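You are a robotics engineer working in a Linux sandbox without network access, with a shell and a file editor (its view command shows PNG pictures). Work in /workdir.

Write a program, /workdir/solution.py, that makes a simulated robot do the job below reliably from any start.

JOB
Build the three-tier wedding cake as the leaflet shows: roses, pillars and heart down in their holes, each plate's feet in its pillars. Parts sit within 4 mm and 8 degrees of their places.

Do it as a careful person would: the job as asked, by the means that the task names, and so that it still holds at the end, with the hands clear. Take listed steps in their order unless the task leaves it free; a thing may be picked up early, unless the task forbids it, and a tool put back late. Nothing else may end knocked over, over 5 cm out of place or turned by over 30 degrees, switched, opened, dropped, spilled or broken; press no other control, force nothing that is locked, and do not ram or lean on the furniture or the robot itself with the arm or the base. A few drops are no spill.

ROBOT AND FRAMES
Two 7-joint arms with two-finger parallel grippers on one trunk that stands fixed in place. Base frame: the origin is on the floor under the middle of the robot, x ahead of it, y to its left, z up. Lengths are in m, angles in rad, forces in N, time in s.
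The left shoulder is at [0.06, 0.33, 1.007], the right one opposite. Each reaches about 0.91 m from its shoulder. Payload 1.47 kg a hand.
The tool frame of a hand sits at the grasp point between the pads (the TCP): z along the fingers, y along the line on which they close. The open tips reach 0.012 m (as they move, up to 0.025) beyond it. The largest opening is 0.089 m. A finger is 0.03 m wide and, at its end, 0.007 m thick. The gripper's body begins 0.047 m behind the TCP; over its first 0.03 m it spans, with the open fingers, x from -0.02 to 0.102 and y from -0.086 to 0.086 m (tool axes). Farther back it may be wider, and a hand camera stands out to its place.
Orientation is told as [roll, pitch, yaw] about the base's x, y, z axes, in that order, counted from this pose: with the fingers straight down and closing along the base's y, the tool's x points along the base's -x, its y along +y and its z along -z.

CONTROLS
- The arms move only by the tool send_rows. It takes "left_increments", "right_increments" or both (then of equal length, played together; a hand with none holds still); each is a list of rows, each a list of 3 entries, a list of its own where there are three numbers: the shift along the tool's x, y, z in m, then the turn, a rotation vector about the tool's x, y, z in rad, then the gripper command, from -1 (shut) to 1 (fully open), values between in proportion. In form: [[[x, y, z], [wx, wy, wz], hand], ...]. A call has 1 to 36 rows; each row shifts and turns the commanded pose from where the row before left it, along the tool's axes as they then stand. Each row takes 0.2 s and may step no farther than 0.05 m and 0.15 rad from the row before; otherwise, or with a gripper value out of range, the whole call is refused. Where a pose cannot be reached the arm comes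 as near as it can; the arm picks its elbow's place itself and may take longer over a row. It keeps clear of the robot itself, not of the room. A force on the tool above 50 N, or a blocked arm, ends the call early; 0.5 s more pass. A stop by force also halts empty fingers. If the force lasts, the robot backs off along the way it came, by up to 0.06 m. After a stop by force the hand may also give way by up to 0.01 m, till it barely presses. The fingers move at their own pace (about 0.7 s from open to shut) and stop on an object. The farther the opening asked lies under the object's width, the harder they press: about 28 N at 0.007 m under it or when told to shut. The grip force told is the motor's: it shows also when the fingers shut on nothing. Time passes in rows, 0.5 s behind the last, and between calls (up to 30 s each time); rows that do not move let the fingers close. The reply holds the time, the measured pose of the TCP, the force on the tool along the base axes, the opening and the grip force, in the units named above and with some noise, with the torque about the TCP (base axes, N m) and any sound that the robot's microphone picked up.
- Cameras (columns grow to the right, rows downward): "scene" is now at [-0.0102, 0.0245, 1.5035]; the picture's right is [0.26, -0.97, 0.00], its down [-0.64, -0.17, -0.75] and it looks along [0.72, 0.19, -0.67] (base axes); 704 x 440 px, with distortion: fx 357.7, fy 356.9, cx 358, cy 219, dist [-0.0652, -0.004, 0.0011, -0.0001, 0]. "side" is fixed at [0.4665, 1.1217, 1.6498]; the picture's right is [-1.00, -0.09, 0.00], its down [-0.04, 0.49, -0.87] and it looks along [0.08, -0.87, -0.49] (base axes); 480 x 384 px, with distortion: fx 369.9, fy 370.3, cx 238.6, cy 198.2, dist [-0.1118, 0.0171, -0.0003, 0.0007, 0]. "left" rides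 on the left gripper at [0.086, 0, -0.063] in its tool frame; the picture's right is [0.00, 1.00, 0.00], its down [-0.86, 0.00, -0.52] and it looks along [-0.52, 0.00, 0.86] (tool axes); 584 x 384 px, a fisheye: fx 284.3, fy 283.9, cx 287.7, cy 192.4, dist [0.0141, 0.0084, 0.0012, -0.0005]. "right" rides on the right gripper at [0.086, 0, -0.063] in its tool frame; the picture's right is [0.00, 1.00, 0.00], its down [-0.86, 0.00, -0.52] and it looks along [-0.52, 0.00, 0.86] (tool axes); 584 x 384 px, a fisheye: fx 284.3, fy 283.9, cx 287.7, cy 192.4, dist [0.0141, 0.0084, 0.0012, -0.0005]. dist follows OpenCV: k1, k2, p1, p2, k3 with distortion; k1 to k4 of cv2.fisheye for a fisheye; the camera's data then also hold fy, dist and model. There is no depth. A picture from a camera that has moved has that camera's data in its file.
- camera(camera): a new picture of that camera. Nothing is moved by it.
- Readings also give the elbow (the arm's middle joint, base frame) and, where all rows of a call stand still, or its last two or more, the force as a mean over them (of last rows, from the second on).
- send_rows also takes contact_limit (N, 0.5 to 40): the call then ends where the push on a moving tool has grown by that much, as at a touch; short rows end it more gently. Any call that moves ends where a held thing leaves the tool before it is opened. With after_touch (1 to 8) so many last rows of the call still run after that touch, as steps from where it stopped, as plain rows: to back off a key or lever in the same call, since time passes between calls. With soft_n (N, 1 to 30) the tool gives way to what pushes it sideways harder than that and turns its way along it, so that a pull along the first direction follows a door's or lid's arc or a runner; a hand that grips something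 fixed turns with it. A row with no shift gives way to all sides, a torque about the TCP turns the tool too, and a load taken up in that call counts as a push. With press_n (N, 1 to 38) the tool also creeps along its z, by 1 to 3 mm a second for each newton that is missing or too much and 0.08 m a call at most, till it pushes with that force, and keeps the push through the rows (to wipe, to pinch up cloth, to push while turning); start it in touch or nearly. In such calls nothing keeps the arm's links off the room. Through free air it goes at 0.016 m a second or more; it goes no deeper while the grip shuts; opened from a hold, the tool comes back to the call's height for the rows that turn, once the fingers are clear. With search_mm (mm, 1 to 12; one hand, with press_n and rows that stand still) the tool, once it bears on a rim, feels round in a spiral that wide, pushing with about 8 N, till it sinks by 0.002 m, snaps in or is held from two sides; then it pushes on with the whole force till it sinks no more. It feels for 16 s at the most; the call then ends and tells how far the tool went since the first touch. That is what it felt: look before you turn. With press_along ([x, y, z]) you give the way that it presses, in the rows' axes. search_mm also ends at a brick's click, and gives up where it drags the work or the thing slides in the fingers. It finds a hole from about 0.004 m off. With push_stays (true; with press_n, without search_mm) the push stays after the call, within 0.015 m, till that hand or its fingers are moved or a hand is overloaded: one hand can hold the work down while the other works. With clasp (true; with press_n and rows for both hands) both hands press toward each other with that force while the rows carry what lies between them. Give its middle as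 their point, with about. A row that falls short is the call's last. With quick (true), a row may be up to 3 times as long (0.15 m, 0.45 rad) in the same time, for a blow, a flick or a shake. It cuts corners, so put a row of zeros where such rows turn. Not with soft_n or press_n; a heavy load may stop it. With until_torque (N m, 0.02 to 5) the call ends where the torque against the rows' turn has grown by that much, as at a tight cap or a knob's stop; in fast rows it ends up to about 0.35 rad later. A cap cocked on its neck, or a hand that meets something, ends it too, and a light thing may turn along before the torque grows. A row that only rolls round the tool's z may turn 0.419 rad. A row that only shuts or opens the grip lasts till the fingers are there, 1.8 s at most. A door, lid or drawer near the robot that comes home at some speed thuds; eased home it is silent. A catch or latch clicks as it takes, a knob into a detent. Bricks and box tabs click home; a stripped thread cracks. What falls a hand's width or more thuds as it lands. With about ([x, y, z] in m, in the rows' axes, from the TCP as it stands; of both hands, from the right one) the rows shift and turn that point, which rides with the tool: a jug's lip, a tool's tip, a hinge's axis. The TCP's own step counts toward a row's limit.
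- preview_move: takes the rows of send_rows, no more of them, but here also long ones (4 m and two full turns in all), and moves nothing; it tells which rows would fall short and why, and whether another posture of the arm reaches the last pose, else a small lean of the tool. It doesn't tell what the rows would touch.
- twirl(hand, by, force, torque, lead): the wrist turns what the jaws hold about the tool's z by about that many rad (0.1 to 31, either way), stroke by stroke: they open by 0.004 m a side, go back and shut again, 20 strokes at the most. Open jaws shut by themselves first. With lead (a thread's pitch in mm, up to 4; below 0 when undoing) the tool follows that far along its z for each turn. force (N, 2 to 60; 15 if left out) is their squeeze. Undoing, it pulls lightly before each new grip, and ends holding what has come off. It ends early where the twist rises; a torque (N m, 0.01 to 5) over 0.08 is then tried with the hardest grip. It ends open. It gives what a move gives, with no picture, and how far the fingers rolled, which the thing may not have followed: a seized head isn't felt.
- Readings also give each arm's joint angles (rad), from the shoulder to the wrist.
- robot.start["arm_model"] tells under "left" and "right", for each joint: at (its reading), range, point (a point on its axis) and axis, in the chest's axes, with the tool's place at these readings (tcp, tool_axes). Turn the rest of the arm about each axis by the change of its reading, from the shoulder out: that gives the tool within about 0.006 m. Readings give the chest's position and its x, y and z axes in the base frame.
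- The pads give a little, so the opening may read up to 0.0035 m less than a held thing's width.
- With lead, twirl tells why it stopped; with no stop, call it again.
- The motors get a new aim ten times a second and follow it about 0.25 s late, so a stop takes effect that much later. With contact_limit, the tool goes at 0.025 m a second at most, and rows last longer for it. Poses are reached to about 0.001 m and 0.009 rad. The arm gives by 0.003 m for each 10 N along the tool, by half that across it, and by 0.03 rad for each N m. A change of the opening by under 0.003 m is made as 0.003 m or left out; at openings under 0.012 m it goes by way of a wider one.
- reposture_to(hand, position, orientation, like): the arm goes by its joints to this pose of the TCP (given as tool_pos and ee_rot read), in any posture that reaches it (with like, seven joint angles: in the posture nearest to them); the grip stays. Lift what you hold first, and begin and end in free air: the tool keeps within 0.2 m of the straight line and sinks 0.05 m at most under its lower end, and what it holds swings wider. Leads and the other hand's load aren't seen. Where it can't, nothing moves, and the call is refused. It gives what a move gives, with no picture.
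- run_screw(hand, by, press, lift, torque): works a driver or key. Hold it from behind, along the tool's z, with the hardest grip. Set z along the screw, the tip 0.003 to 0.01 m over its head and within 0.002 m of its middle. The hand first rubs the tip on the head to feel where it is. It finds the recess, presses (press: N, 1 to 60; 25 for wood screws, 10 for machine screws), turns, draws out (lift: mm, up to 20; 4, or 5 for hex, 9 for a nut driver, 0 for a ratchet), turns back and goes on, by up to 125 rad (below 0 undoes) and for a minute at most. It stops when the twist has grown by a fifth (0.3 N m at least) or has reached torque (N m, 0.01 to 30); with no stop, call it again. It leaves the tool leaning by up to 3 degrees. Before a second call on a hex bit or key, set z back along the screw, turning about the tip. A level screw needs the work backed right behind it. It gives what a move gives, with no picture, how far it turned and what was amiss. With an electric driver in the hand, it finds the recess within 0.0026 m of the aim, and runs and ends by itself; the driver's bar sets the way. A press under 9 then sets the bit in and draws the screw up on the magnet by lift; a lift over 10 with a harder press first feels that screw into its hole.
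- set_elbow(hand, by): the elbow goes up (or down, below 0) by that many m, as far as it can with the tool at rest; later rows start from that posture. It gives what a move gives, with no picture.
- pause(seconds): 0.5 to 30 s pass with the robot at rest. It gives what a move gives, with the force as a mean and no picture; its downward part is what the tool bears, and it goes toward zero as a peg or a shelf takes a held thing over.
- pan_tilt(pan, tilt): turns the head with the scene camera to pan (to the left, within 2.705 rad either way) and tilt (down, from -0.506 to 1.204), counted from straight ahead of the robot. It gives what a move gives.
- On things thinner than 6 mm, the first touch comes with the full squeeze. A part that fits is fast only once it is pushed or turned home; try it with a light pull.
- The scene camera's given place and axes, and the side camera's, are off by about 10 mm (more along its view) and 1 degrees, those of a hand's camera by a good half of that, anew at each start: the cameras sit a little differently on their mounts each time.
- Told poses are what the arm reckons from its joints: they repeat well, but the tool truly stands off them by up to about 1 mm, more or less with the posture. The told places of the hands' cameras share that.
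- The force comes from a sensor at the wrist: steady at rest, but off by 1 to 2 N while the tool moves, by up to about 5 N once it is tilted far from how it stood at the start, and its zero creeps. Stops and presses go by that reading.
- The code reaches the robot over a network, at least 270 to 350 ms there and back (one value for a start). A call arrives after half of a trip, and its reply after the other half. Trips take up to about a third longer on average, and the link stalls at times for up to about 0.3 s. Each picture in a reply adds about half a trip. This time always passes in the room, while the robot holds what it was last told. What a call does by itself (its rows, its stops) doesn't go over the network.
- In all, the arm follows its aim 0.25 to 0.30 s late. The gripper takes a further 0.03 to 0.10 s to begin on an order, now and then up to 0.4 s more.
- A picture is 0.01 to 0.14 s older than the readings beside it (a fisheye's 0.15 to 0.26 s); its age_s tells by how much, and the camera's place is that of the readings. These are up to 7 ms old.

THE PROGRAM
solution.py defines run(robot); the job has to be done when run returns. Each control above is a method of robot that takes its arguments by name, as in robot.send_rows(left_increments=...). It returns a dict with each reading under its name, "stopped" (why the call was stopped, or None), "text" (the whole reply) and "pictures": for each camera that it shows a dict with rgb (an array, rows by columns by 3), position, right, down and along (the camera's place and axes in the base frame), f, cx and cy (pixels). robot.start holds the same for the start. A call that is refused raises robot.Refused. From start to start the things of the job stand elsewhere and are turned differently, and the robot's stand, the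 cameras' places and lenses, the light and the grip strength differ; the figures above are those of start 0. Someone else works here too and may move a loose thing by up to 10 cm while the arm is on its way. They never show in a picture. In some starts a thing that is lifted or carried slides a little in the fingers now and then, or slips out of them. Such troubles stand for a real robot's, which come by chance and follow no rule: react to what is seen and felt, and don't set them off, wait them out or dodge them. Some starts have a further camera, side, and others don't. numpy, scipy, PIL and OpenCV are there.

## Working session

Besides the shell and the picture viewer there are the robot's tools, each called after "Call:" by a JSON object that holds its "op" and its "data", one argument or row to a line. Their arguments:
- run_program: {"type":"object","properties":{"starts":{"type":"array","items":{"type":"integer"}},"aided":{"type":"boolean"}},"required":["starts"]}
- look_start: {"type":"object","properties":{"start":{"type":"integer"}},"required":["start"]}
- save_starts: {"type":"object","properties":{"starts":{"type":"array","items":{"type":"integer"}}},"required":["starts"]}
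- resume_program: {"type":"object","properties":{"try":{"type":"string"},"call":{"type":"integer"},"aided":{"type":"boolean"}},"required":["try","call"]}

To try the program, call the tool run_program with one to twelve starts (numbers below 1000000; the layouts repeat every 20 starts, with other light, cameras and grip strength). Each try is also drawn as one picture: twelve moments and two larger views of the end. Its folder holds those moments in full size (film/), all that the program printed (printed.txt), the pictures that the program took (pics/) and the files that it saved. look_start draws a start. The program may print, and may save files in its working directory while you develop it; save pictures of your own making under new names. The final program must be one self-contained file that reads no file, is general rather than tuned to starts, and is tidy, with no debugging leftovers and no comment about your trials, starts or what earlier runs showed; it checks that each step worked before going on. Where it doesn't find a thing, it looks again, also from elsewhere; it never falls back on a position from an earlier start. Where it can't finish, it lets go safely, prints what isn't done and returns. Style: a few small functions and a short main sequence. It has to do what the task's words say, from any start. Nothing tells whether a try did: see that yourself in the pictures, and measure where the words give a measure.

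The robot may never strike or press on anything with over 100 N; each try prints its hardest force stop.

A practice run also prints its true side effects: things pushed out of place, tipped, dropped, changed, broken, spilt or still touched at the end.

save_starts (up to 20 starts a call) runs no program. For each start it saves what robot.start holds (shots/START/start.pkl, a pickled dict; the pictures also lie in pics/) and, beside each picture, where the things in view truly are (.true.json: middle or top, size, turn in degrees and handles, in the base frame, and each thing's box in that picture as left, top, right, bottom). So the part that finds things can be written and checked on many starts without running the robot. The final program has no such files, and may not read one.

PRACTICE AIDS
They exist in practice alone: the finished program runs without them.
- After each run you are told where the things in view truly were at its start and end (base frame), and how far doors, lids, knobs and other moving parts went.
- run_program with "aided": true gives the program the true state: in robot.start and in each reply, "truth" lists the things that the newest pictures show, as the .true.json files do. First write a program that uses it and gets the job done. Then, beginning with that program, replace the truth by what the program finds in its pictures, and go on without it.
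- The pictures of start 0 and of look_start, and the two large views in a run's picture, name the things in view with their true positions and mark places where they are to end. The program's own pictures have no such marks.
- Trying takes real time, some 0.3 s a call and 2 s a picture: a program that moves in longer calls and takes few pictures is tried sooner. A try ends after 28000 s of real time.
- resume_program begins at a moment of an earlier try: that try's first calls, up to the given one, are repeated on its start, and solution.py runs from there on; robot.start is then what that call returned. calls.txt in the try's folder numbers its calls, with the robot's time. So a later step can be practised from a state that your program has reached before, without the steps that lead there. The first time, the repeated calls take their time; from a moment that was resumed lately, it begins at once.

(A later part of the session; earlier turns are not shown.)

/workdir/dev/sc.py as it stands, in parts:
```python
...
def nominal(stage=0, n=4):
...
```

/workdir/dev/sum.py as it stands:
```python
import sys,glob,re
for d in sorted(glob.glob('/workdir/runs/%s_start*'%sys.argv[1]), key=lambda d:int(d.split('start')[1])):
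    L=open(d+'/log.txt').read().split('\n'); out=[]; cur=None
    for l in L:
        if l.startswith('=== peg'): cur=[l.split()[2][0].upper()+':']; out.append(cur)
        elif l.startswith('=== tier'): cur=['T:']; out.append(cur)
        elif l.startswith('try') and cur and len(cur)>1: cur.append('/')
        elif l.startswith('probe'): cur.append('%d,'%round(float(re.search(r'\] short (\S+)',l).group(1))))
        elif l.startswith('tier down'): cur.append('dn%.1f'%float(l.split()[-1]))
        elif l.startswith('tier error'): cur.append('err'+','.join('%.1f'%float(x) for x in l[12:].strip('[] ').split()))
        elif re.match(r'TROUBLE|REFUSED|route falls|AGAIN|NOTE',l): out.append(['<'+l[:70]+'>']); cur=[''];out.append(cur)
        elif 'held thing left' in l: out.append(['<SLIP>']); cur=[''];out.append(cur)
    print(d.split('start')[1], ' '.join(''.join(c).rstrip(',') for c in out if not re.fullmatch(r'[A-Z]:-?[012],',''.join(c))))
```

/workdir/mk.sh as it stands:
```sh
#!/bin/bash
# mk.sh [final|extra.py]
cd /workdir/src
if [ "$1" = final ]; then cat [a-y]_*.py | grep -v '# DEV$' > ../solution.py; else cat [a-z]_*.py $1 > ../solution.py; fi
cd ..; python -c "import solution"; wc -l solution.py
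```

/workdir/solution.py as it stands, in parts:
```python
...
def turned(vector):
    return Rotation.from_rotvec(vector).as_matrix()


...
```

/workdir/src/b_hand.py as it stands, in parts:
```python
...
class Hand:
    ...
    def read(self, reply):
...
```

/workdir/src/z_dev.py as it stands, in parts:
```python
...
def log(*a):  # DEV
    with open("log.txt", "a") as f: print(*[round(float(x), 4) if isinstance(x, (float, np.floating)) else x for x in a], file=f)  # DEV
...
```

```bash
cd /workdir && for s in 57 61 58; do echo == $s; grep -E "^(=== |refresh|left bottom|right bottom|tiers|sockets|measured|TROUBLE)" runs/030_start$s/log.txt | cut -c1-110 | head -60; done 2>&1 | head -130
```

```text
== 57
left bottom [0.7852 0.0266 0.8218] -1.083 offset [0. 0. 0.]
right bottom [0.7874 0.0271 0.8211] -0.9746 offset [-2.1579 -0.4328  0.7311]
tiers [0.7852 0.0266 0.8218] [0.8347 0.2911 0.8238] [ 0.84   -0.2348  0.8198]
=== peg pink rose [ 0.6325 -0.195   0.7618] -> [0.8642 0.0251 0.8218]
refresh 4 [ 0.001  -0.674  -0.3437] -0.9439 [ 0.1 -0.  -0.1  0.1  0.1 -0.1 -0.1  0. ]
=== peg pink rose [ 0.6325 -0.258   0.7618] -> [0.7867 0.1056 0.8218]
refresh 5 [-0.2782  0.0314 -0.1852] -1.0774 [-0.1 -0.  -0.   0.   0.1  0.   0.  -0.   0.1  0. ]
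=== peg red rose [ 0.634  -0.138   0.7618] -> [0.7852 0.0266 0.8218]
refresh 5 [-0.0259 -0.4242 -0.2008] -1.0235 [ 0.   0.   0.1 -0.1  0.   0.1 -0.2 -0.1  0.1  0.1]
=== peg pink rose [ 0.6295 -0.318   0.7618] -> [ 0.7837 -0.0524  0.8218]
refresh 6 [-0.2367 -0.3068 -0.451 ] -0.9831 [-0.3  0.1  0.1 -0.   0.1  0.2 -0.3 -0.1  0.1 -0.2  0.1 -0. ]
=== peg pink rose [ 0.628  -0.3765  0.7618] -> [0.7062 0.0281 0.8218]
refresh 5 [-0.4138 -0.1794  0.1983] -1.0234 [ 0.  -0.1  0.1  0.3 -0.1  0.   0.1 -0.1 -0.1  0.1]
=== peg long pillar [0.6925 0.204  0.7618] -> [ 0.8213 -0.0108  0.8218]
refresh 2 [ 0.0148  0.0289 -0.0546] -1.0864 [-0.1  0.   0.1 -0. ]
=== peg long pillar [0.694  0.2655 0.7618] -> [0.8227 0.0627 0.8218]
refresh 2 [0.0904 0.0209 0.0408] -1.0357 [ 0.  0. -0. -0.]
=== peg long pillar [0.6955 0.327  0.7618] -> [ 0.7478 -0.0094  0.8218]
refresh 2 [-0.1029 -0.0828 -0.0625] -1.1183 [-0.1  0.   0.1 -0.1]
=== peg long pillar [0.697  0.39   0.7618] -> [0.7492 0.0641 0.8218]
refresh 1 [-0.0495  0.2692 -0.0007] -1.0848 [ 0. -0.]
=== tier middle tier
sockets 0.8548 [ 0.  0. 66.]
measured middle tier [0.8354 0.2903 0.8237] [-0.      0.0001 -1.0588] 8 0.2734
measured middle tier [0.7838 0.029  0.9702] [ 1.045   0.1596 -0.1828] 8 0.1019
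measured middle tier [0.7849 0.0268 0.9592] [-0.0206 -0.3181 -1.2597] 8 0.0848
measured middle tier [0.7855 0.0266 0.9464] [ 0.1508 -0.2711 -0.677 ] 8 0.1139
measured middle tier [0.7855 0.0265 0.9465] [ 0.1178 -0.2549 -0.6824] 8 0.1388
=== peg yellow rose [ 0.7015 -0.195   0.7618] -> [0.8375 0.0259 0.9478]
refresh 5 [-0.1651  0.2171 -1.2521] -0.6934 [ 0.1  0.1 -0.2 -0.1 -0.  -0.1 -0.2  0.1  0.4 -0.1]
=== peg yellow rose [ 0.7015 -0.2565  0.7618] -> [0.7861 0.0786 0.9478]
refresh 5 [-0.1646  0.2889 -0.8642] -0.4082 [-0.2 -0.   0.2  0.1 -0.  -0.2 -0.1 -0.   0.2 -0. ]
=== peg yellow rose [ 0.7    -0.3165  0.7618] -> [ 0.7849 -0.0254  0.9478]
refresh 6 [ 0.0765  0.0487 -0.8269] -0.3181 [-0.3  0.1  0.2 -0.  -0.  -0.1 -0.2 -0.   0.  -0.1  0.2 -0. ]
=== peg yellow rose [ 0.6985 -0.3765  0.7618] -> [0.7335 0.0272 0.9478]
refresh 5 [-0.3459  0.1886 -0.4473] -0.3867 [-0.2  0.1 -0.1 -0.2 -0.2 -0.1  0.2 -0.   0.3  0. ]
=== peg short pillar [0.628  0.204  0.7618] -> [0.8106 0.0008 0.9478]
refresh 2 [ 0.3772  0.8156 -0.0766] -0.6007 [-0.1 -0.1  0.1  0. ]
=== peg short pillar [0.6295 0.267  0.7618] -> [0.8112 0.0517 0.9478]
refresh 2 [ 0.2844  1.2253 -0.2807] -0.4983 [-0.3 -0.2  0.3  0.2]
=== peg short pillar [0.631  0.3285 0.7618] -> [0.7597 0.0014 0.9478]
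refresh 1 [-0.3507  0.7973 -0.0039] -0.684 [ 0. -0.]
=== peg short pillar [0.6325 0.39   0.7618] -> [0.7603 0.0523 0.9478]
refresh 1 [0.1026 0.638  0.0003] -0.6816 [0. 0.]
=== tier top tier
sockets 0.8312 [ 0.   0.9 46. ]
measured top tier [ 0.8392 -0.2349  0.8198] [ 0.      0.     -0.6774] 1 0.0
TROUBLE the right arm did not arrive (out of reach)
tiers [0.7852 0.0266 0.8218] [0.7855 0.0266 0.9478] [ 0.8357 -0.209   0.8198]
=== tier top tier
sockets 0.8407 [ 0.9  1.2 46. ]
measured top tier [ 0.8351 -0.2096  0.8198] [ 0.      0.     -4.1822] 1 0.0
TROUBLE the right arm did not arrive (out of reach)
tiers [0.7852 0.0266 0.8218] [0.7855 0.0266 0.9478] [ 0.8184 -0.1746  0.8198]
=== tier top tier
sockets 0.8464 [ 1.8  1.8 46. ]
measured top tier [ 0.8189 -0.1737  0.8198] [ 0.      0.     -0.9363] 1 0.0
TROUBLE the right arm did not arrive (out of reach)
TROUBLE the top tier was not found
TROUBLE the top tier was not found
== 61
left bottom [0.7751 0.0318 0.8215] -0.6777 offset [0. 0. 0.]
right bottom [0.7749 0.0328 0.8208] -0.8045 offset [ 0.1299 -0.9824  0.7493]
tiers [0.7751 0.0318 0.8215] [0.8234 0.2963 0.8235] [ 0.8305 -0.2299  0.8195]
=== peg pink rose [ 0.622  -0.1905  0.7615] -> [0.8541 0.0309 0.8215]
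refresh 5 [-0.2338 -0.0014  0.6586] -0.8187 [ 0.   0.2  0.   0.  -0.1 -0.   0.2  0.1 -0.1 -0.2]
=== peg pink rose [ 0.622  -0.2505  0.7615] -> [0.776  0.1108 0.8215]
refresh 6 [-0.5254 -0.3541  0.5715] -0.6729 [ 0.1  0.2  0.1  0.1 -0.3 -0.1  0.1 -0.1 -0.1  0.  -0.  -0.1]
=== peg red rose [ 0.6235 -0.135   0.7615] -> [0.7751 0.0318 0.8215]
refresh 5 [0.2843 0.1995 0.7311] -0.7003 [ 0.1  0.1 -0.3 -0.1  0.   0.   0.2  0.  -0.1  0. ]
=== peg pink rose [ 0.622  -0.315   0.7615] -> [ 0.7741 -0.0472  0.8215]
refresh 6 [-0.1364  0.0895  0.0686] -0.8971 [ 0.2 -0.  -0.   0.2 -0.  -0.2 -0.1  0.   0.1  0.  -0.2 -0.1]
=== peg pink rose [ 0.6205 -0.3735  0.7615] -> [0.6961 0.0328 0.8215]
refresh 5 [ 0.0608 -0.1457  0.0095] -0.8091 [ 0.1  0.2  0.1 -0.2  0.1 -0.  -0.2  0.1 -0.2 -0. ]
=== peg long pillar [0.682  0.2085 0.7615] -> [ 0.8114 -0.0054  0.8215]
refresh 2 [-0.134  -0.1268 -0.0286] -0.6676 [-0.  0.  0. -0.]
=== peg long pillar [0.682  0.27   0.7615] -> [0.8123 0.0682 0.8215]
refresh 2 [-0.378  -0.939   0.1864] -0.7187 [ 0.2  0.1 -0.2 -0.1]
=== peg long pillar [0.6835 0.3315 0.7615] -> [ 0.7379 -0.0045  0.8215]
refresh 2 [ 0.0573  0.0215 -0.0038] -0.6713 [-0.  0.  0. -0.]
=== peg long pillar [0.6835 0.3945 0.7615] -> [0.7387 0.069  0.8215]
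refresh 1 [-0.2379  0.1398 -0.0012] -0.6769 [ 0. -0.]
=== tier middle tier
sockets 0.8596 [ 0.  0. 66.]
measured middle tier [0.8232 0.2967 0.8235] [-0.      0.0001 -0.6918] 8 0.151
measured middle tier [0.7772 0.0318 0.9696] [0.9877 0.3623 2.7906] 8 0.1268
measured middle tier [0.7754 0.0323 0.9597] [ 0.0753  0.1918 -0.7879] 8 0.158
measured middle tier [0.7748 0.0313 0.9468] [-0.0733  0.3331 -0.8794] 8 0.1093
measured middle tier [0.7749 0.0313 0.9468] [-0.0516  0.3404 -0.8686] 8 0.1172
=== peg yellow rose [ 0.6925 -0.1905  0.7615] -> [0.8268 0.0305 0.9475]
refresh 5 [-0.0339 -0.0441 -0.1053] -0.9746 [-0.1 -0.  -0.   0.  -0.  -0.1 -0.   0.1  0.1  0. ]
=== peg yellow rose [ 0.6925 -0.2505  0.7615] -> [0.7756 0.0833 0.9475]
refresh 6 [-0.2483  0.2162 -0.0942] -0.8677 [ 0.   0.  -0.1  0.  -0.  -0.2  0.1  0.1  0.   0.1  0.1 -0.1]
=== peg yellow rose [ 0.691  -0.312   0.7615] -> [ 0.774  -0.0207  0.9475]
refresh 6 [ 0.1426 -0.0862 -0.3011] -0.9705 [ 0.   0.2  0.1  0.1 -0.1 -0.3 -0.  -0.  -0.1 -0.   0.1 -0.1]
=== peg yellow rose [ 0.6895 -0.372   0.7615] -> [0.7229 0.0321 0.9475]
refresh 5 [-0.1104  0.0344 -0.2792] -0.9122 [-0.1  0.2 -0.  -0.3  0.  -0.   0.   0.1  0.1 -0.1]
=== peg short pillar [0.616  0.2085 0.7615] -> [0.7999 0.0055 0.9475]
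refresh 3 [-0.5698  0.371  -0.1915] -1.2671 [-0.2 -0.1 -0.   0.2  0.2 -0.2]
=== peg short pillar [0.6175 0.2715 0.7615] -> [0.8007 0.0564 0.9475]
refresh 2 [-0.348   0.8233 -0.1395] -1.1138 [-0.2 -0.   0.2 -0. ]
=== peg short pillar [0.619  0.333  0.7615] -> [0.749  0.0063 0.9475]
refresh 2 [-0.5863  0.911  -0.1247] -1.0203 [-0.1  0.2  0.1 -0.2]
=== peg short pillar [0.619  0.3945 0.7615] -> [0.7498 0.0572 0.9475]
refresh 1 [-0.1935  0.6734 -0.0011] -0.8823 [ 0. -0.]
=== tier top tier
sockets 0.8426 [-0.6  0.6 46. ]
measured top tier [ 0.8314 -0.2291  0.8195] [ 0.      0.     -0.4239] 1 0.0
TROUBLE the right arm did not arrive (stopped in row 12 (right hand): the arm was blocked (forearm on somethin
tiers [0.7751 0.0318 0.8215] [0.7748 0.0313 0.9475] [ 0.8148 -0.2103  0.8195]
=== tier top tier
sockets 0.8588 [-0.3  0.9 46. ]
measured top tier [ 0.8158 -0.2098  0.8195] [0.     0.     5.4795] 1 0.0
TROUBLE the top tier is not held firmly
tiers [0.7751 0.0318 0.8215] [0.7748 0.0313 0.9475] [ 0.784  -0.1702  0.8195]
=== tier top tier
sockets 0.8661 [ 0.9  1.5 46. ]
measured top tier [ 0.7848 -0.1823  0.8195] [ 0.      0.     -0.5811] 1 0.0
TROUBLE the right arm did not arrive (stopped in row 1 (right hand): the arm was blocked; the commanded pose i
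TROUBLE the top tier was not found
TROUBLE the top tier was not found
== 58
left bottom [0.7774 0.0341 0.8215] -0.0208 offset [0. 0. 0.]
right bottom [0.7769 0.0355 0.8208] 0.0754 offset [ 0.5529 -1.3985  0.6807]
tiers [0.7774 0.0341 0.8215] [0.8218 0.2997 0.8235] [ 0.8361 -0.2244  0.8195]
=== peg pink rose [ 0.628  -0.1935  0.7615] -> [0.8564 0.0341 0.8215]
refresh 5 [-0.2346  0.1866 -0.0321] 0.0261 [ 0.1  0.  -0.1  0.  -0.  -0.  -0.   0.   0.  -0.1]
=== peg pink rose [ 0.6295 -0.2505  0.7615] -> [0.7775 0.1131 0.8215]
refresh 6 [-0.1952  0.1571  0.4565] 0.1032 [ 0.1 -0.   0.   0.1 -0.2 -0.1  0.2  0.  -0.1 -0.  -0.  -0. ]
```

```bash
cd /workdir && python - <<'E'
import glob,re
for d in sorted(glob.glob('runs/02[79]_start*')):
    L=open(d+'/log.txt').read().split('\n')
    out=[]
    for i,l in enumerate(L):
        if l.startswith('=== tier'):
            qs=[]
            for m in L[i:i+40]:
                g=re.match(r'(\w+) rows (\d+) at \[(.*?)\] err \[(.*?)\] q \[(.*?)\].*gap (\S+)',m)
                if g and float(g.group(3).split()[2])<0.83 and float(g.group(6))<0.0075:
                    q=[float(x) for x in g.group(5).split()]; e=[float(x) for x in g.group(4).split()]
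                    qs.append((q[1],q[2],q[4],round(e[2],1)))
            out.append(qs[0] if qs else None)
    print(d[5:],out)
E
```

```text
027_start21 [(1.76, 1.41, 0.45, 0.3), (1.82, 1.44, 0.07, 0.1)]
027_start28 [(1.71, 1.36, 0.53, -0.3), (1.83, 1.45, 0.03, -0.2)]
027_start30 [(1.71, 1.36, 0.54, -0.2), (1.82, 1.45, 0.03, -0.6)]
027_start35 [(1.78, 1.43, 0.41, -0.3), (1.82, 1.43, 0.08, -0.4), (1.82, 1.43, 0.08, -0.8), (1.81, 1.4, 0.0, -0.6)]
027_start36 [(1.72, 1.38, 0.51, -0.5), (1.82, 1.45, 0.09, -0.6)]
027_start37 [(1.75, 1.41, 0.48, -0.7), (1.81, 1.44, 0.1, 0.4)]
027_start38 [(1.75, 1.4, 0.46, -0.5), (1.81, 1.44, 0.06, -0.5)]
027_start39 [(1.75, 1.4, 0.48, -0.5), (1.82, 1.44, 0.03, -0.0)]
027_start40 [(1.71, 1.36, 0.55, -0.5), (1.83, 1.44, 0.02, 0.0)]
027_start43 [(1.77, 1.42, 0.46, -0.8), (1.82, 1.43, 0.05, -0.2)]
027_start44 [(1.75, 1.4, 0.48, 0.5), (1.81, 1.44, 0.08, -0.1)]
027_start45 [(1.75, 1.4, 0.48, -0.4), (1.82, 1.44, 0.06, 0.0)]
029_start28 [(1.73, 1.38, 0.51, -0.6), (1.83, 1.44, 0.02, 0.0)]
029_start35 [(1.78, 1.43, 0.44, -0.7), (1.82, 1.43, 0.08, 0.4)]
029_start46 [(1.76, 1.41, 0.46, -0.1), (1.8, 1.44, 0.1, 0.2)]
029_start47 [(1.72, 1.37, 0.53, -0.1), (1.83, 1.46, 0.04, -0.4)]
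029_start48 [(1.73, 1.37, 0.52, -1.0), (1.82, 1.44, 0.03, -0.4)]
029_start49 [(1.76, 1.41, 0.46, -0.5), (1.81, 1.44, 0.09, -0.2)]
029_start50 [(1.71, 1.36, 0.55, 0.2), (1.83, 1.45, 0.03, -0.3)]
029_start51 [(1.71, 1.36, 0.55, -0.3), (1.83, 1.44, 0.02, -0.3)]
029_start52 [(1.71, 1.36, 0.56, -1.7), (1.82, 1.43, 0.03, 0.0)]
029_start53 [(1.76, 1.41, 0.45, 0.4), (1.81, 1.45, 0.13, 0.2)]
029_start54 [(1.71, 1.37, 0.55, -0.5), (1.83, 1.44, 0.02, -0.4)]
029_start55 [(1.78, 1.43, 0.42, -1.5), (1.81, 1.43, 0.09, -0.1)]
```

```bash
cd /workdir && sed -i 's/    PULL = np.array(\[0.2, 0.2, 0.2, 0.2, 1.0, 0.2, 0.2\]).*/    PULL = np.full(7, 0.2)/' src/a_model.py src/b_hand.py && grep -n "PULL" src/*.py && diff <(./mk.sh >/dev/null; cat solution.py) runs/029_start46/solution.py; awk '/=== tier middle/{f=1} f' runs/029_start52/log.txt | head -40 | cut -c1-200; cat dev/post.py
```

```text
src/b_hand.py:36:    PULL = np.full(7, 0.2)
src/b_hand.py:71:                change += (np.eye(7) - inverse @ jacobian) @ (self.PULL * (liked - joints))
185,186d184
<     PULL = np.full(7, 0.2)
< 
220c218
<                 change += (np.eye(7) - inverse @ jacobian) @ (self.PULL * (liked - joints))
---
>                 change += 0.2 * (np.eye(7) - inverse @ jacobian) @ (liked - joints)
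=== tier middle tier
left reposture [0.7169 0.3108 0.921 ] err [-0.2221  1.5033 -0.1354] q [ 0.03  0.4  -0.01  2.16 -0.04 -0.33  0.04] dq 0.04 gap 0.0372 t 368.2 
left rows 1 at [0.718  0.3092 0.8913] err [ 0.8779 -0.0967  0.1646] q [ 0.04  0.48 -0.02  2.15 -0.03 -0.4   0.03] F [ 0.1 -0.4  0.4] gap 0.0372 t 369.3 G 0.1 
left rows 1 at [0.7175 0.3091 0.8916] err [-0.0611 -0.1483  0.3823] q [ 0.04  0.48 -0.02  2.15 -0.03 -0.4   0.03] F [-0.2 -0.2  0.3] gap 0.0 t 370.8 G 21.0 
right reposture [ 0.6767 -0.013   1.0098] err [-0.0771 -0.235  -0.3794] q [ 0.51  0.32 -0.03  1.97  0.05 -0.05 -0.04] dq 0.05 gap 0.0433 t 372.8 
right rows 1 at [ 0.6767 -0.0128  1.0101] err [-0.0771 -0.035  -0.0794] q [ 0.51  0.32 -0.03  1.97  0.05 -0.06 -0.04] F [-0.5  1.1 -1.3] gap 0.0433 t 373.9 G 0.0 
right rows 1 at [ 0.6768 -0.0129  1.0101] err [ 0.0615 -0.1175 -0.0397] q [ 0.51  0.32 -0.03  1.97  0.05 -0.06 -0.04] F [-0.7  1.1 -1.1] gap 0.0 t 375.4 G 15.9 
   picture 55 right
sockets 0.8389 [ 0.6  0.3 66. ]
   picture 56 left
measured middle tier [0.8369 0.3062 0.8232] [-0.      0.0001 -1.6641] 8 0.2252
left rows 1 at [0.7172 0.3091 0.8916] err [-0.3611 -0.1483  0.3823] q [ 0.04  0.48 -0.02  2.15 -0.03 -0.4   0.04] F [-0.1 -0.3  0.4] gap 0.0269 t 377.8 G 0.0 
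left rows 1 at [0.7172 0.3093 0.9006] err [-0.3611  0.0517 -0.7326] q [ 0.04  0.45 -0.01  2.15 -0.03 -0.37  0.04] F [-0.1 -0.3  0.4] gap 0.0269 t 379.1 G 0.2 
left reposture [0.7897 0.3644 0.9014] err [ 0.1938 -0.1748  0.0674] q [-0.63  0.73  0.67  1.76  0.18  0.    0.04] dq 0.03 gap 0.0269 t 380.9 
left reposture [0.8615 0.4192 0.9016] err [ 0.0486 -0.7012  0.2674] q [-0.57  1.01  0.61  1.19  0.58  0.43  0.17] dq 0.02 gap 0.0269 t 382.6 
left rows 1 at [0.8626 0.4205 0.8749] err [1.1486 0.5988 3.5674] q [-0.57  1.07  0.63  1.18  0.58  0.4   0.12] F [0.2 0.2 1.6] gap 0.0269 t 383.7 G 0.0 
left rows 7 at [0.861  0.4189 0.7704] err [-0.4514 -1.0012 -0.9326] q [-0.56  1.29  0.68  1.09  0.59  0.34 -0.04] F [-0.5 -0.3  1.9] gap 0.0269 t 385.9 G 0.1 
left rows 9 at [0.8464 0.3983 0.7704] err [-0.7436  1.2961 -0.9326] q [-0.6   1.24  0.73  1.23  0.62  0.24 -0.09] F [0.4 1.4 2.8] gap 0.0265 t 388.6 G 0.1 
   picture 57 left
left rows 1 at [0.8479 0.3982 0.7749] err [1.1282 0.5481 4.0337] q [-0.61  1.25  0.76  1.23  0.63  0.24 -0.1 ] F [0.5 0.8 6.3] gap 0.0084 t 390.6 G 27.1 
left rows 13 at [0.8413 0.3962 0.7917] err [-0.4009 -0.8621 -1.6975] q [-0.94  1.71  1.36  1.33  0.56  0.17 -0.84] F [ 0.3 -1.  -0.3] gap 0.004 t 394.1 G 24.9 
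left rows 6 at [0.8428 0.377  0.7939] err [-0.0858  0.7971 -0.3543] q [-0.92  1.71  1.38  1.35  0.56  0.11 -0.88] F [0.2 0.  0.1] gap 0.004 t 396.1 G 25.3 
left rows 6 at [0.8445 0.3553 0.7912] err [ 0.4777 -0.8974 -0.1922] q [-0.89  1.74  1.41  1.37  0.55  0.04 -0.92] F [ 0.5 -1.2  0.4] gap 0.004 t 398.2 G 24.8 
left rows 12 at [0.8465 0.3447 0.7891] err [-0.2338 -0.3214 -0.4518] q [-0.78  1.52  1.13  1.23  0.53  0.34 -0.64] F [ 0.  -0.2  0. ] gap 0.012 t 401.5 G 0.1 
left rows 1 at [0.8467 0.3457 0.7893] err [ 0.1551 -0.5293  0.8982] q [-0.79  1.57  1.17  1.2   0.54  0.4  -0.68] F [-0.9 -2.7  2.2] gap 0.004 t 403.1 G 25.2 
left rows 4 at [0.8464 0.3494 0.7973] err [ 0.0038  0.5524 -0.6974] q [-0.81  1.61  1.21  1.18  0.57  0.45 -0.67] F [ 0.   0.  -2.9] gap 0.004 t 404.7 G 25.7 
left rows 5 at [0.8468 0.3509 0.8144] err [ 0.4788  0.7321 -0.7937] q [-0.83  1.67  1.27  1.15  0.62  0.53 -0.65] F [-0.3 -0.2 -2.9] gap 0.004 t 406.6 G 25.0 
left rows 23 at [0.8014 0.142  0.9128] err [ 0.1967  0.3929 -0.0704] q [-0.75  1.61  1.51  1.56  0.75  0.09 -0.79] F [ 0.  -0.2 -2.9] gap 0.004 t 412.3 G 25.0 
   picture 58 left
   picture 59 right
measured middle tier [0.7864 0.0446 0.9691] [ 1.1094  0.7061 -1.3084] 8 0.131
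  held [-74.3  56.3  64.8]
left rows 4 at [0.7996 0.1382 0.9012] err [-0.8653 -0.3566 -0.0632] q [-0.75  1.66  1.52  1.55  0.74  0.11 -0.82] F [-0.3 -0.5 -2.9] gap 0.004 t 415.1 G 25.3 
   picture 60 right
measured middle tier [0.7834 0.0422 0.9591] [-0.1282 -0.3063 -1.7518] 8 0.1555
  held [-73.9  56.1  65. ]
left rows 1 at [0.8009 0.1393 0.9024] err [0.3519 0.3933 0.9088] q [-0.74  1.65  1.51  1.54  0.74  0.11 -0.81] F [-0.3 -0.7 -3. ] gap 0.004 t 416.8 G 25.2 
left rows 16 at [0.8009 0.1391 0.8881] err [ 0.1759 -0.0034  1.1544] q [-0.74  1.68  1.5   1.53  0.73  0.12 -0.82] F [-0.2 -0.5 -2. ] gap 0.004 t 420.8 G 25.1 
tier down -1.8456
left rows 1 at [0.8008 0.1388 0.8879] err [ 0.0759 -0.3034  0.9544] q [-0.74  1.68  1.5   1.53  0.73  0.12 -0.82] F [-0.1 -0.4  0.1] gap 0.0141 t 422.1 G 0.1 
import sys; sys.path.insert(0,'/workdir/dev')
from sc import *
from solution import *
np.set_printoptions(precision=2,suppress=True,linewidth=220)
sc,(L,R)=nominal(0)
P=lambda h,t,r=0: aim(radians(h),radians(t),radians(r))
poses=[('heart above',R,[0.7036,-0.1152,0.8527],P(-2,57)),('heart back',R,[0.643,-0.1152,0.88],P(-2,57)),('heart grip',R,[0.689,-0.11,0.806],P(-4,57)),('heart pre',R,[0.693,0.051,1.126],P(-2,57)),('heart put',R,[0.77,0.048,1.093],P(-2,57)),
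('short pre',L,[0.713,-0.003,1.033],P(0,57)),('short pre14',L,[0.713,0.01,1.033],P(-14,57)),('long pick',L,[0.67,0.21,0.817],P(1,57)),('rest',R,[0.66,-0.47,0.938],P(-10,60)),('rest',L,[0.66,0.47,0.938],P(10,60))]
for x,y,h in ((0.60, 0.42, 0), (0.58, 0.29, 0), (0.57, 0.15, -10)): poses.append(('over',L,[x,y,0.97],P(h,57)))
b=sc.tiers[BOTTOM]
for h in (L,R):
    poses.append(('circle',h,*facing(b.at,aim(h.heading_to(b.at),radians(55)),0.27,8,28*h.side)))
for h,k in ((L,MIDDLE),(R,TOP)):
    r=Rim(h,sc.tiers[k]); p,a=r.pose(r.GAP,r.STEEP,under=0.0015); poses.append(('pinch',h,p-0.027*r.beside+0.1*UP,a))
for n,h,p,a in poses:
    out=[]
    for w in (0.2,0.6,1.0,1.5):
        Arm.PULL[4]=w; out.append(str(h.arm.posture(np.array(p),a)))
    print(n.ljust(12),h.name[0],*out)
```

```bash
cd /workdir && cat dev/sc.py | head -30; cat > dev/fore.py <<'E'
import sys; sys.path.insert(0,'/workdir/dev')
from sc import *
from solution import *
np.set_printoptions(precision=3,suppress=True,linewidth=220)
sc,(L,R)=nominal(0)
def pts(arm,joints):
    rotation, shift, points, axes = np.eye(3), np.zeros(3), [], []
    steps = turned(arm.axes * (joints - arm.zero)[:, None])
    for point, axis, step in zip(arm.points, arm.axes, steps):
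        points.append(rotation @ point + shift); axes.append(rotation @ axis)
        shift, rotation = shift + rotation @ (point - step @ point), rotation @ step
    return np.array(points), np.array(axes), rotation@arm.tcp+shift
for n,h,q in (('ok right',R,[-0.84,1.82,1.43,1.51,0.03,-0.16,-0.48]),('blocked right',R,[-0.85,1.82,1.39,1.49,-0.36,-0.16,-0.1]),('left',L,[-0.94,1.71,1.36,1.33,0.56,0.17,-0.84]),('left2',L,[-0.89,1.74,1.41,1.37,0.55,0.04,-0.92]),('zero',R,[0]*7)):
    p,a,t=pts(h.arm,np.array(q,float)); print(n,'tcp',t)
    for i in range(7): print('  ',i+1,p[i],a[i])
print(R.arm.limits)
E
python dev/fore.py
```

```text
import sys, pickle, types; sys.path.insert(0,'/workdir/dev')
from off import *
def nominal(stage=0, n=4):
    robot=types.SimpleNamespace(start=pickle.load(open(f'/workdir/shots/{n}/start.pkl','rb')))
    sc=S.Scene(); sc.mat=0.738; seat=0.761
    hands=[S.Hand(robot,h,sc) for h in ('left','right')]
    b=sc.tiers[S.BOTTOM]=S.Tier(S.BOTTOM,[0.777,0.035,0.821],0); m=sc.tiers[S.MIDDLE]=S.Tier(S.MIDDLE,[0.822,0.30,0.823],0); t=sc.tiers[S.TOP]=S.Tier(S.TOP,[0.837,-0.225,0.819],0)
    P=lambda k,x,y: S.Peg(k,[x,y,seat])
    sc.pegs=[P(S.RED,0.627,-0.13)]+[P(S.PINK,0.627,-0.19-0.06*i) for i in range(4)]+[P(S.LONG,0.682,0.21+0.062*i) for i in range(4)]+[P(S.YELLOW,0.697,-0.19-0.06*i) for i in range(4)]+[P(S.SHORT,0.617,0.21+0.062*i) for i in range(4)]+[P(S.HEART,0.697,-0.13)]
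    sc.stands=[(*x.at[:2],0.035,0.763) for x in (m,t)]+[(*p.at[:2],0.038,seat) for p in sc.pegs]
    if stage>=1:
        for p,h in zip(sc.pegs[:9],b.holes()[0]): p.at=h; p.placed=True
        m.at=b.at+[0,0,0.126]
    if stage>=2:
        for p,h in zip(sc.pegs[9:17],m.holes()[0]): p.at=h; p.placed=True
        t.at=m.at+[0,0,0.102]
    return sc,hands
ok right tcp [ 0.833 -0.283  0.792]
   1 [ 0.06  -0.33   1.007] [0. 0. 1.]
   2 [ 0.06  -0.33   1.007] [0.745 0.667 0.   ]
   3 [ 0.249 -0.541  0.935] [ 0.647 -0.722 -0.247]
   4 [ 0.287 -0.505  0.928] [ 0.268 -0.088  0.959]
   5 [ 0.591 -0.345  0.858] [ 0.752  0.641 -0.151]
   6 [ 0.591 -0.345  0.858] [ 0.285 -0.111  0.952]
   7 [ 0.708 -0.36   0.821] [ 0.837  0.512 -0.191]
blocked right tcp [ 0.839 -0.298  0.81 ]
   1 [ 0.06  -0.33   1.007] [0. 0. 1.]
   2 [ 0.06  -0.33   1.007] [0.752 0.66  0.   ]
   3 [ 0.247 -0.543  0.935] [ 0.639 -0.728 -0.247]
   4 [ 0.284 -0.507  0.926] [ 0.295 -0.064  0.953]
   5 [ 0.589 -0.355  0.841] [ 0.759  0.621 -0.194]
   6 [ 0.589 -0.355  0.841] [0.072 0.215 0.974]
   7 [ 0.711 -0.371  0.836] [ 0.853  0.493 -0.172]
left tcp [0.84  0.395 0.789]
   1 [0.06  0.33  1.007] [ 0.  0. -1.]
   2 [0.06  0.33  1.007] [-0.807  0.59   0.   ]
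   3 [0.231 0.564 0.966] [-0.584 -0.799  0.139]
   4 [0.272 0.533 0.956] [-0.249  0.014 -0.968]
   5 [0.606 0.47  0.869] [-0.889  0.392  0.234]
   6 [0.606 0.47  0.869] [-0.414 -0.477 -0.775]
   7 [0.714 0.473 0.809] [-0.844  0.52   0.132]
left2 tcp [0.843 0.355 0.787]
   1 [0.06  0.33  1.007] [ 0.  0. -1.]
   2 [0.06  0.33  1.007] [-0.777  0.63   0.   ]
   3 [0.242 0.554 0.958] [-0.621 -0.766  0.168]
   4 [0.281 0.521 0.95 ] [-0.229 -0.028 -0.973]
   5 [0.611 0.425 0.875] [-0.859  0.477  0.188]
   6 [0.611 0.425 0.875] [-0.435 -0.483 -0.76 ]
   7 [0.716 0.431 0.811] [-0.847  0.506  0.163]
zero tcp [-0.041 -0.33   1.889]
   1 [ 0.06  -0.33   1.007] [0. 0. 1.]
   2 [ 0.06  -0.33   1.007] [0. 1. 0.]
   3 [ 0.06 -0.33  1.3 ] [ 0. -0.  1.]
   4 [ 0.112 -0.33   1.3  ] [ 0.  1. -0.]
   5 [ 0.035 -0.33   1.643] [ 0. -0.  1.]
   6 [ 0.035 -0.33   1.643] [ 0.  1. -0.]
   7 [-0.041 -0.33   1.74 ] [0. 0. 1.]
[[-3.054  3.054]
 [-2.025  2.059]
 [-3.054  3.054]
 [-0.052  3.159]
 [-3.054  3.054]
 [-1.658  3.107]
 [-3.054  3.054]]
```

```bash
cd /workdir && sed -i '/    PULL = np.full(7, 0.2)/,+1d' src/b_hand.py && sed -i 's/change += (np.eye(7) - inverse @ jacobian) @ (self.PULL \* (liked - joints))/change += 0.2 * (np.eye(7) - inverse @ jacobian) @ (liked - joints)/' src/b_hand.py && diff <(./mk.sh >/dev/null; cat solution.py) runs/029_start46/solution.py; python dev/sum.py 029; cat runs/029_start51/printed.txt; awk '/=== peg heart/{f=1} f' runs/029_start51/log.txt | head -48 | cut -c1-200; grep -n -i "refus" runs/029_start5[0124]/calls.txt runs/029_start28/calls.txt | cut -c1-330 | head -20
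```

```text
28 P:10,1 T:dn-1.5err-0.5,0.6,-1.3 T:dn-1.3err-0.9,0.0,-0.0 H: <REFUSED reposture (0.6, 0.7)> -1
35 P:19,/9,0 P:5,0 T:dn-1.3err-0.3,0.1,-1.1 Y:18,/0 S:21,/-1 T:dn-1.3err-0.2,0.1,-0.0 H:16,15,/14,-1
46 R:16,0 T:dn-0.8err-0.7,-0.2,-0.8 T:dn-1.4err-0.6,-0.3,-0.0
47 P:8,0 P:20,/1 R:16,1 T:dn-0.9err0.1,-0.1,-1.4 T:dn-1.7err0.1,-0.4,0.0
48 R:3 P:19,/19,/19,/19,/18,/5 L:19,-1 L:19,0 T:dn-1.4err-0.5,0.0,-1.4 Y:19,/0 T:dn-1.9err-0.2,-0.1,-0.0
49 R:21,/10,0 P:13,0 P:3 T:dn-1.6err0.8,-0.7,-2.1 Y:20,/0 T:dn-1.9err-0.8,-0.4,-0.0
50 R:17,0 T:dn-0.6err-0.1,0.5,-0.7 S: <REFUSED reposture (0.6, 0.7)> -1 T:dn-2.2err-0.6,-0.3,-0.0
51 T:dn-2.0err0.1,-0.1,-1.6 T:dn-1.7err-0.4,-0.5,-0.0 H: <REFUSED reposture (0.6, 0.7)>  <REFUSED reposture (0.1, 0.2)>  <REFUSED reposture (0.04, 0.1)> 0 <TROUBLE the right arm did not arrive (out of reach)> 
52 P:8,0 P:16,0 R:17,0 P:13,0 P:14,1 T:dn-1.8err1.0,0.4,-1.1 S: <REFUSED reposture (0.6, 0.7)>  <REFUSED reposture (0.1, 0.2)>  <REFUSED reposture (0.04, 0.1)> -1 T:dn-2.1err-0.7,0.4,-0.0
53 P:20,/9,0 P:14,-1 R:11,0 P:17,0 T:dn-1.5err0.2,-0.6,-0.9 Y:20,/0 Y:20,/0 T:dn-1.4err-0.7,0.1,-0.0
54 P:11,0 P:10,0 P:19,/1 T:dn-1.5err-0.2,-0.4,-1.1 Y:19,/-1 Y:19,/0 T:dn-0.6err-0.2,-0.1,-0.0 H: <REFUSED reposture (0.6, 0.7)>  <REFUSED reposture (0.1, 0.2)> -1
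55 P:20,/0 L:18,0 T:dn-1.6err0.5,-0.5,-1.6 T:dn-1.5err-0.3,-0.3,-0.0
Trouble: the right arm did not arrive (out of reach)
The cake is built.
=== peg heart [ 0.697  -0.117   0.7604] -> [0.7796 0.0488 1.0484]
plan right [57.      0.     -1.2338] 0.3227 0.506
left reposture [0.6599 0.4699 0.9374] err [-0.1    -0.1    -0.0451] q [-0.36  0.33  0.08  2.35 -0.15 -0.58  0.05] dq 0.04 gap 0.0 t 693.7 
left rows 1 at [0.6602 0.4704 0.9377] err [0.2    0.4    0.2549] q [-0.36  0.33  0.08  2.35 -0.15 -0.58  0.05] F [-0.7 -0.7 -0.5] gap 0.0 t 694.7 G 18.4 
right rows 2 at [ 0.7496 -0.1155  0.9925] err [-1.0266  0.0156  0.5106] q [-0.77  1.67  1.64  1.95  0.11 -0.52 -0.2 ] F [-1.4  0.7 -1.8] gap 0.014 t 696.3 G 0.0 
right reposture [ 0.7149 -0.1158  0.956 ] err [ 0.0455 -0.0748  0.5414] q [-0.42  0.73  0.72  2.06 -0.37 -0.66  0.85] dq 0.01 gap 0.014 t 698.6 
right reposture [ 0.6794 -0.1161  0.9193] err [ 0.3176 -0.1653  0.3722] q [ 0.17  0.47  0.21  2.21  0.09 -0.6   0.46] dq 0.01 gap 0.014 t 700.4 
right reposture [ 0.6432 -0.1161  0.8825] err [-0.1102  0.0443  0.103 ] q [ 0.85  0.54 -0.26  2.17  0.86 -0.58 -0.28] dq 0.03 gap 0.014 t 702.3 
right rows 2 at [ 0.7036 -0.1152  0.8527] err [0.2898 0.9443 0.303 ] q [ 0.76  0.73 -0.26  1.95  0.78 -0.52 -0.23] F [ 0.9  0.9 -1.8] gap 0.014 t 703.5 G 0.0 
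right rows 1 at [ 0.7031 -0.1161  0.8525] err [-0.3551 -0.4278 -0.0485] q [ 0.76  0.73 -0.26  1.95  0.78 -0.52 -0.23] F [ 0.6  0.8 -1.4] gap 0.0604 t 705.0 G 0.0 
   picture 103 right
blob heart 0.1971 [ 1.9943  2.5442 -0.    ]
right rows 8 at [ 0.6892 -0.1101  0.8062] err [ 0.03   -0.4711 -0.197 ] q [ 0.84  1.13 -0.25  1.2   2.01 -0.78 -1.09] F [ 0.9  0.4 -0.8] gap 0.0604 t 707.9 G 0.0 
right rows 1 at [ 0.6892 -0.1104  0.8067] err [ 0.015  -0.5356  0.4015] q [ 0.84  1.13 -0.25  1.2   2.01 -0.78 -1.09] F [ 0.9  0.1 -1. ] gap 0.0524 t 709.6 G 23.7 
   picture 104 right
right rows 4 at [ 0.689  -0.1103  0.8386] err [-0.185  -0.4356  0.3015] q [ 0.82  1.06 -0.22  1.21  2.02 -0.81 -1.15] F [ 1.1  0.2 -1.6] gap 0.0524 t 711.7 G 24.3 
right rows 4 at [ 0.6886 -0.1102  0.9728] err [-0.4925 -0.1178 -0.6493] q [ 0.74  0.88 -0.11  1.06  2.13 -0.98 -1.5 ] F [ 1.1  0.2 -2. ] gap 0.0524 t 714.2 G 24.2 
REFUSED reposture (0.6, 0.7)
right rows 4 at [ 0.6351 -0.0836  1.0727] err [ 0.2666  0.4143 -0.4246] q [ 0.78  0.73 -0.02  0.99  2.15 -1.18 -1.64] F [ 1.1  0.1 -1.3] gap 0.0524 t 717.1 G 23.3 
REFUSED reposture (0.1, 0.2)
REFUSED reposture (0.04, 0.1)
right rows 13 at [ 0.6551 -0.0362  1.0924] err [-38.9573 -86.846  -34.3017] q [ 0.73  0.97  0.16  0.46  2.1  -1.27 -1.96] F [ 1.   0.3 -1.5] gap 0.0524 t 720.1 G 24.1 
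right rows 2 at [ 0.5975 -0.0189  1.0923] err [-0.1714 -0.0769 -0.1   ] q [ 0.87  0.67  0.03  1.03  2.12 -1.18 -1.67] F [ 0.8  0.4 -1.5] gap 0.0524 t 721.8 G 24.2 
right reposture [ 0.6285 -0.1144  0.868 ] err [ 0.0589  0.0193 -0.7017] q [ 0.79  0.55 -0.16  2.2   0.87 -0.65 -0.28] dq 0.01 gap 0.0524 t 724.8 
right rows 2 at [ 0.6887 -0.1142  0.8388] err [0.2589 0.2193 0.0983] q [ 0.72  0.74 -0.18  1.98  0.79 -0.58 -0.26] F [ 0.6  0.7 -1.3] gap 0.0524 t 726.0 G 24.0 
right rows 3 at [ 0.6884 -0.1144  0.8315] err [-0.0411  0.0193 -0.2017] q [ 0.71  0.75 -0.18  1.98  0.78 -0.6  -0.24] F [ 0.8  0.6 -1.5] gap 0.0524 t 727.4 G 23.8 
try [ 0. -0.  0.]
right rows 18 at [ 0.6887 -0.1147  0.807 ] err [ 0.2589 -0.2807  1.2983] q [ 0.67  0.81 -0.14  1.97  0.72 -0.64 -0.19] F [0.8 0.1 0.7] gap 0.0524 t 731.9 G 23.9 
probe heart [0. 0. 0.] short 0.2983 [ 0.  -0.5  2.2]
right rows 1 at [ 0.6888 -0.1147  0.8057] err [ 0.3589 -0.2807 -0.0017] q [ 0.67  0.81 -0.14  1.97  0.72 -0.63 -0.19] F [ 0.8  0.5 -1.4] gap 0.0608 t 733.1 G 0.1 
TROUBLE the right arm did not arrive (out of reach)
   picture 105 left
   picture 106 right
left rows 1 at [0.6597 0.4704 0.9373] err [-0.4     0.2    -0.2726] q [-0.36  0.33  0.08  2.35 -0.15 -0.58  0.05] F [-0.6 -0.9 -0.3] gap 0.01 t 735.6 G 0.0 
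right rows 1 at [ 0.6888 -0.1147  0.8058] err [ 0.3589 -0.2807  0.0983] q [ 0.67  0.81 -0.14  1.97  0.72 -0.63 -0.19] F [ 0.6  0.6 -1.5] gap 0.0712 t 736.8 G 0.1 
right rows 5 at [ 0.655  -0.1144  0.8276] err [-0.0004  0.1597 -0.0493] q [ 0.71  0.7  -0.13  2.11  0.75 -0.67 -0.2 ] F [ 0.9  0.8 -1.5] gap 0.0708 t 738.6 G 0.2 
right rows 1 at [ 0.6545 -0.1153  0.8577] err [-0.5002 -0.8201  0.0754] q [ 0.74  0.62 -0.16  2.13  0.81 -0.62 -0.26] F [ 0.   0.5 -0.9] gap 0.0708 t 739.8 G 0.0 
right reposture [ 0.6599 -0.4709  0.9372] err [-0.1329 -0.9448 -0.197 ] q [-0.32  0.32  0.04  2.36 -0.16 -0.58  0.07] dq 0.01 gap 0.0708 t 742.0 
right rows 1 at [ 0.66   -0.4699  0.9376] err [-0.0329  0.0552  0.203 ] q [-0.32  0.32  0.04  2.36 -0.15 -0.58  0.07] F [ 0.8  0.5 -1.5] gap 0.0708 t 743.0 G 0.1 
left rows 1 at [0.6597 0.4705 0.9373] err [-0.4     0.3    -0.2726] q [-0.36  0.33  0.08  2.35 -0.15 -0.58  0.05] F [-0.8 -0.6 -0.4] gap 0.0 t 744.2 G 18.8 
right rows 1 at [ 0.6599 -0.4701  0.9375] err [-0.1164 -0.1724  0.0015] q [-0.32  0.32  0.04  2.36 -0.15 -0.58  0.07] F [ 0.8  0.5 -1.5] gap 0.0 t 745.9 G 17.8 
left reposture [0.5736 0.444  0.9903] err [-0.5912  0.3588  0.3   ] q [-0.44 -0.01 -0.09  2.51 -1.02 -0.52  0.66] dq 0.08 gap 0.0 t 748.0 
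left rows 1 at [0.5741 0.4439 0.99  ] err [-0.0912  0.2588  0.    ] q [-0.44 -0.01 -0.09  2.51 -1.03 -0.52  0.66] F [-0.4 -0.5 -0.5] gap 0.0 t 749.0 G 19.3 
   picture 107 left
left reposture [0.5544 0.3141 0.9898] err [ 0.2088  0.4588 -0.2   ] q [-0.02 -0.2   0.09  2.76  0.12 -0.41 -0.06] dq 0.03 gap 0.0 t 751.8 
left rows 1 at [0.5546 0.3141 0.9901] err [0.4088 0.4588 0.1   ] q [-0.02 -0.2   0.09  2.76  0.12 -0.41 -0.06] F [-0.5 -0.7 -0.1] gap 0.0 t 752.9 G 20.1 
   picture 108 left
left reposture [0.5439 0.1737 0.9899] err [-0.2912  0.0588 -0.1   ] q [ 0.26 -0.12  0.28  2.65  0.71 -0.45 -0.43] dq 0.02 gap 0.0 t 755.0 
```

```bash
cd /workdir && python dev/sum.py 030 | cut -c1-260; grep -c "" runs/030_start52/calls.txt; python - <<'E'
import glob,re,numpy as np
# largest joint jump within rows calls
for run in ('029','030'):
  for d in sorted(glob.glob('/workdir/runs/%s_start*'%run)):
    last={}; out=[]; stage='survey'
    for l in open(d+'/log.txt'):
        if l.startswith('=== '): stage=' '.join(l.split()[2:4])[:10]
        if l.startswith('TROUBLE'): break
        g=re.match(r'(\w+) (rows|reposture).*? q \[(.*?)\]',l)
        if g:
            q=np.array(g.group(3).split(),float)
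            if abs(q[4])>1.15: out.append((stage,g.group(1)[0],q[4]))
    seen={}
    for s,h,q in out: seen[s,h]=max(seen.get((s,h),0),abs(q))
    print(d[-11:],seen)
E
```

```text
51 P:9,1 T:dn-2.3err-0.3,-0.7,-1.7 T: <TROUBLE the right arm did not arrive (stopped in row 12 (right hand): >  T: <SLIP>  <TROUBLE the right arm did not arrive (stopped in row 3 (right hand): t>  T: <TROUBLE the right arm did not arrive (stopped in row 1 (rig
52 P:20,/13,1 P:11,0 R:11,0 P:21,/1 T:dn-2.6err-0.0,0.3,-1.7 S: <REFUSED reposture (0.6, 0.7)> -1 T: <TROUBLE the right arm did not arrive (stopped in row 12 (right hand): >  <TROUBLE the top tier was not found>  <TROUBLE the top tier was not found>  <TROUBLE 
54 R:20,/0 P:20,/0 T:dn-1.3err-0.5,-0.3,-0.7 Y:20,/-1 T: <TROUBLE the right arm did not arrive (stopped in row 12 (right hand): >  T: <TROUBLE the right arm did not arrive (stopped in row 1 (right hand): t>  <TROUBLE the top tier was not found>  <TROUBLE the t
56 P:18,17,17,/19,/19,/19,/19,/19,/-1 P:18,/0 R:16,-1 P:9,0 P:12,0 T:dn-1.8err-1.0,-0.4,-1.5 T: <TROUBLE the right arm did not arrive (stopped in row 8 (right hand): t>  T: <TROUBLE the right arm did not arrive (out of reach)>  <TROUBLE the top tier was not fo
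57 P:11,0 T:dn-1.6err0.3,-0.1,-1.4 T: <TROUBLE the right arm did not arrive (out of reach)>  T: <TROUBLE the right arm did not arrive (out of reach)>  T: <TROUBLE the right arm did not arrive (out of reach)>  <TROUBLE the top tier was not found>  <TROUBLE the 
58 T:dn-1.2err-0.5,-0.3,-0.9 T: <TROUBLE the right arm did not arrive (out of reach)>  T: <TROUBLE the top tier is not held firmly>  T: <SLIP>  <TROUBLE the right arm did not arrive (stopped in row 8 (right hand): t>  <TROUBLE the top tier was not found>  <TRO
59 T:dn-1.2err-1.1,-0.3,-0.8 T: <TROUBLE the right arm did not arrive (out of reach)>  T: <TROUBLE the right arm did not arrive (stopped in row 12 (right hand): >  T: <TROUBLE the right arm did not arrive (out of reach)>  <TROUBLE the top tier was not found>  
61 R:16,-1 T: <NOTE bite 0.008 0.0045>  <NOTE bite 0.011 0.004> dn-0.8err-0.2,-0.5,-0.7 T: <TROUBLE the right arm did not arrive (stopped in row 12 (right hand): >  T: <TROUBLE the top tier is not held firmly>  T: <TROUBLE the right arm did not arrive (stopped
576
029_start28 {('survey', 'l'): np.float64(1.53), ('survey', 'r'): np.float64(1.23), ('heart [', 'r'): np.float64(1.52)}
029_start35 {('survey', 'l'): np.float64(1.54), ('survey', 'r'): np.float64(1.28)}
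029_start46 {('survey', 'l'): np.float64(1.65), ('survey', 'r'): np.float64(1.25), ('short pill', 'l'): np.float64(1.68)}
029_start47 {('survey', 'l'): np.float64(1.52), ('survey', 'r'): np.float64(1.23)}
029_start48 {('survey', 'l'): np.float64(1.43), ('survey', 'r'): np.float64(1.19), ('short pill', 'l'): np.float64(1.64)}
029_start49 {('survey', 'l'): np.float64(1.49), ('survey', 'r'): np.float64(1.24)}
029_start50 {('survey', 'l'): np.float64(1.54), ('survey', 'r'): np.float64(1.17)}
029_start51 {('survey', 'l'): np.float64(1.45), ('heart [', 'r'): np.float64(2.15)}
029_start52 {('survey', 'l'): np.float64(1.42)}
029_start53 {('survey', 'l'): np.float64(1.67), ('survey', 'r'): np.float64(1.33), ('short pill', 'l'): np.float64(1.59)}
029_start54 {('survey', 'l'): np.float64(1.33), ('heart [', 'r'): np.float64(1.61)}
029_start55 {('survey', 'l'): np.float64(1.5), ('survey', 'r'): np.float64(1.28)}
030_start51 {('survey', 'l'): np.float64(1.36), ('survey', 'r'): np.float64(1.92)}
030_start52 {('survey', 'l'): np.float64(1.38), ('survey', 'r'): np.float64(1.95)}
030_start54 {('survey', 'l'): np.float64(1.32)}
030_start56 {('survey', 'l'): np.float64(1.47), ('survey', 'r'): np.float64(1.94)}
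030_start57 {('survey', 'l'): np.float64(1.59), ('survey', 'r'): np.float64(1.93)}
030_start58 {('survey', 'l'): np.float64(1.42), ('survey', 'r'): np.float64(1.82)}
030_start59 {('survey', 'l'): np.float64(1.35), ('survey', 'r'): np.float64(1.85)}
030_start61 {('survey', 'l'): np.float64(1.42), ('survey', 'r'): np.float64(1.84)}
```

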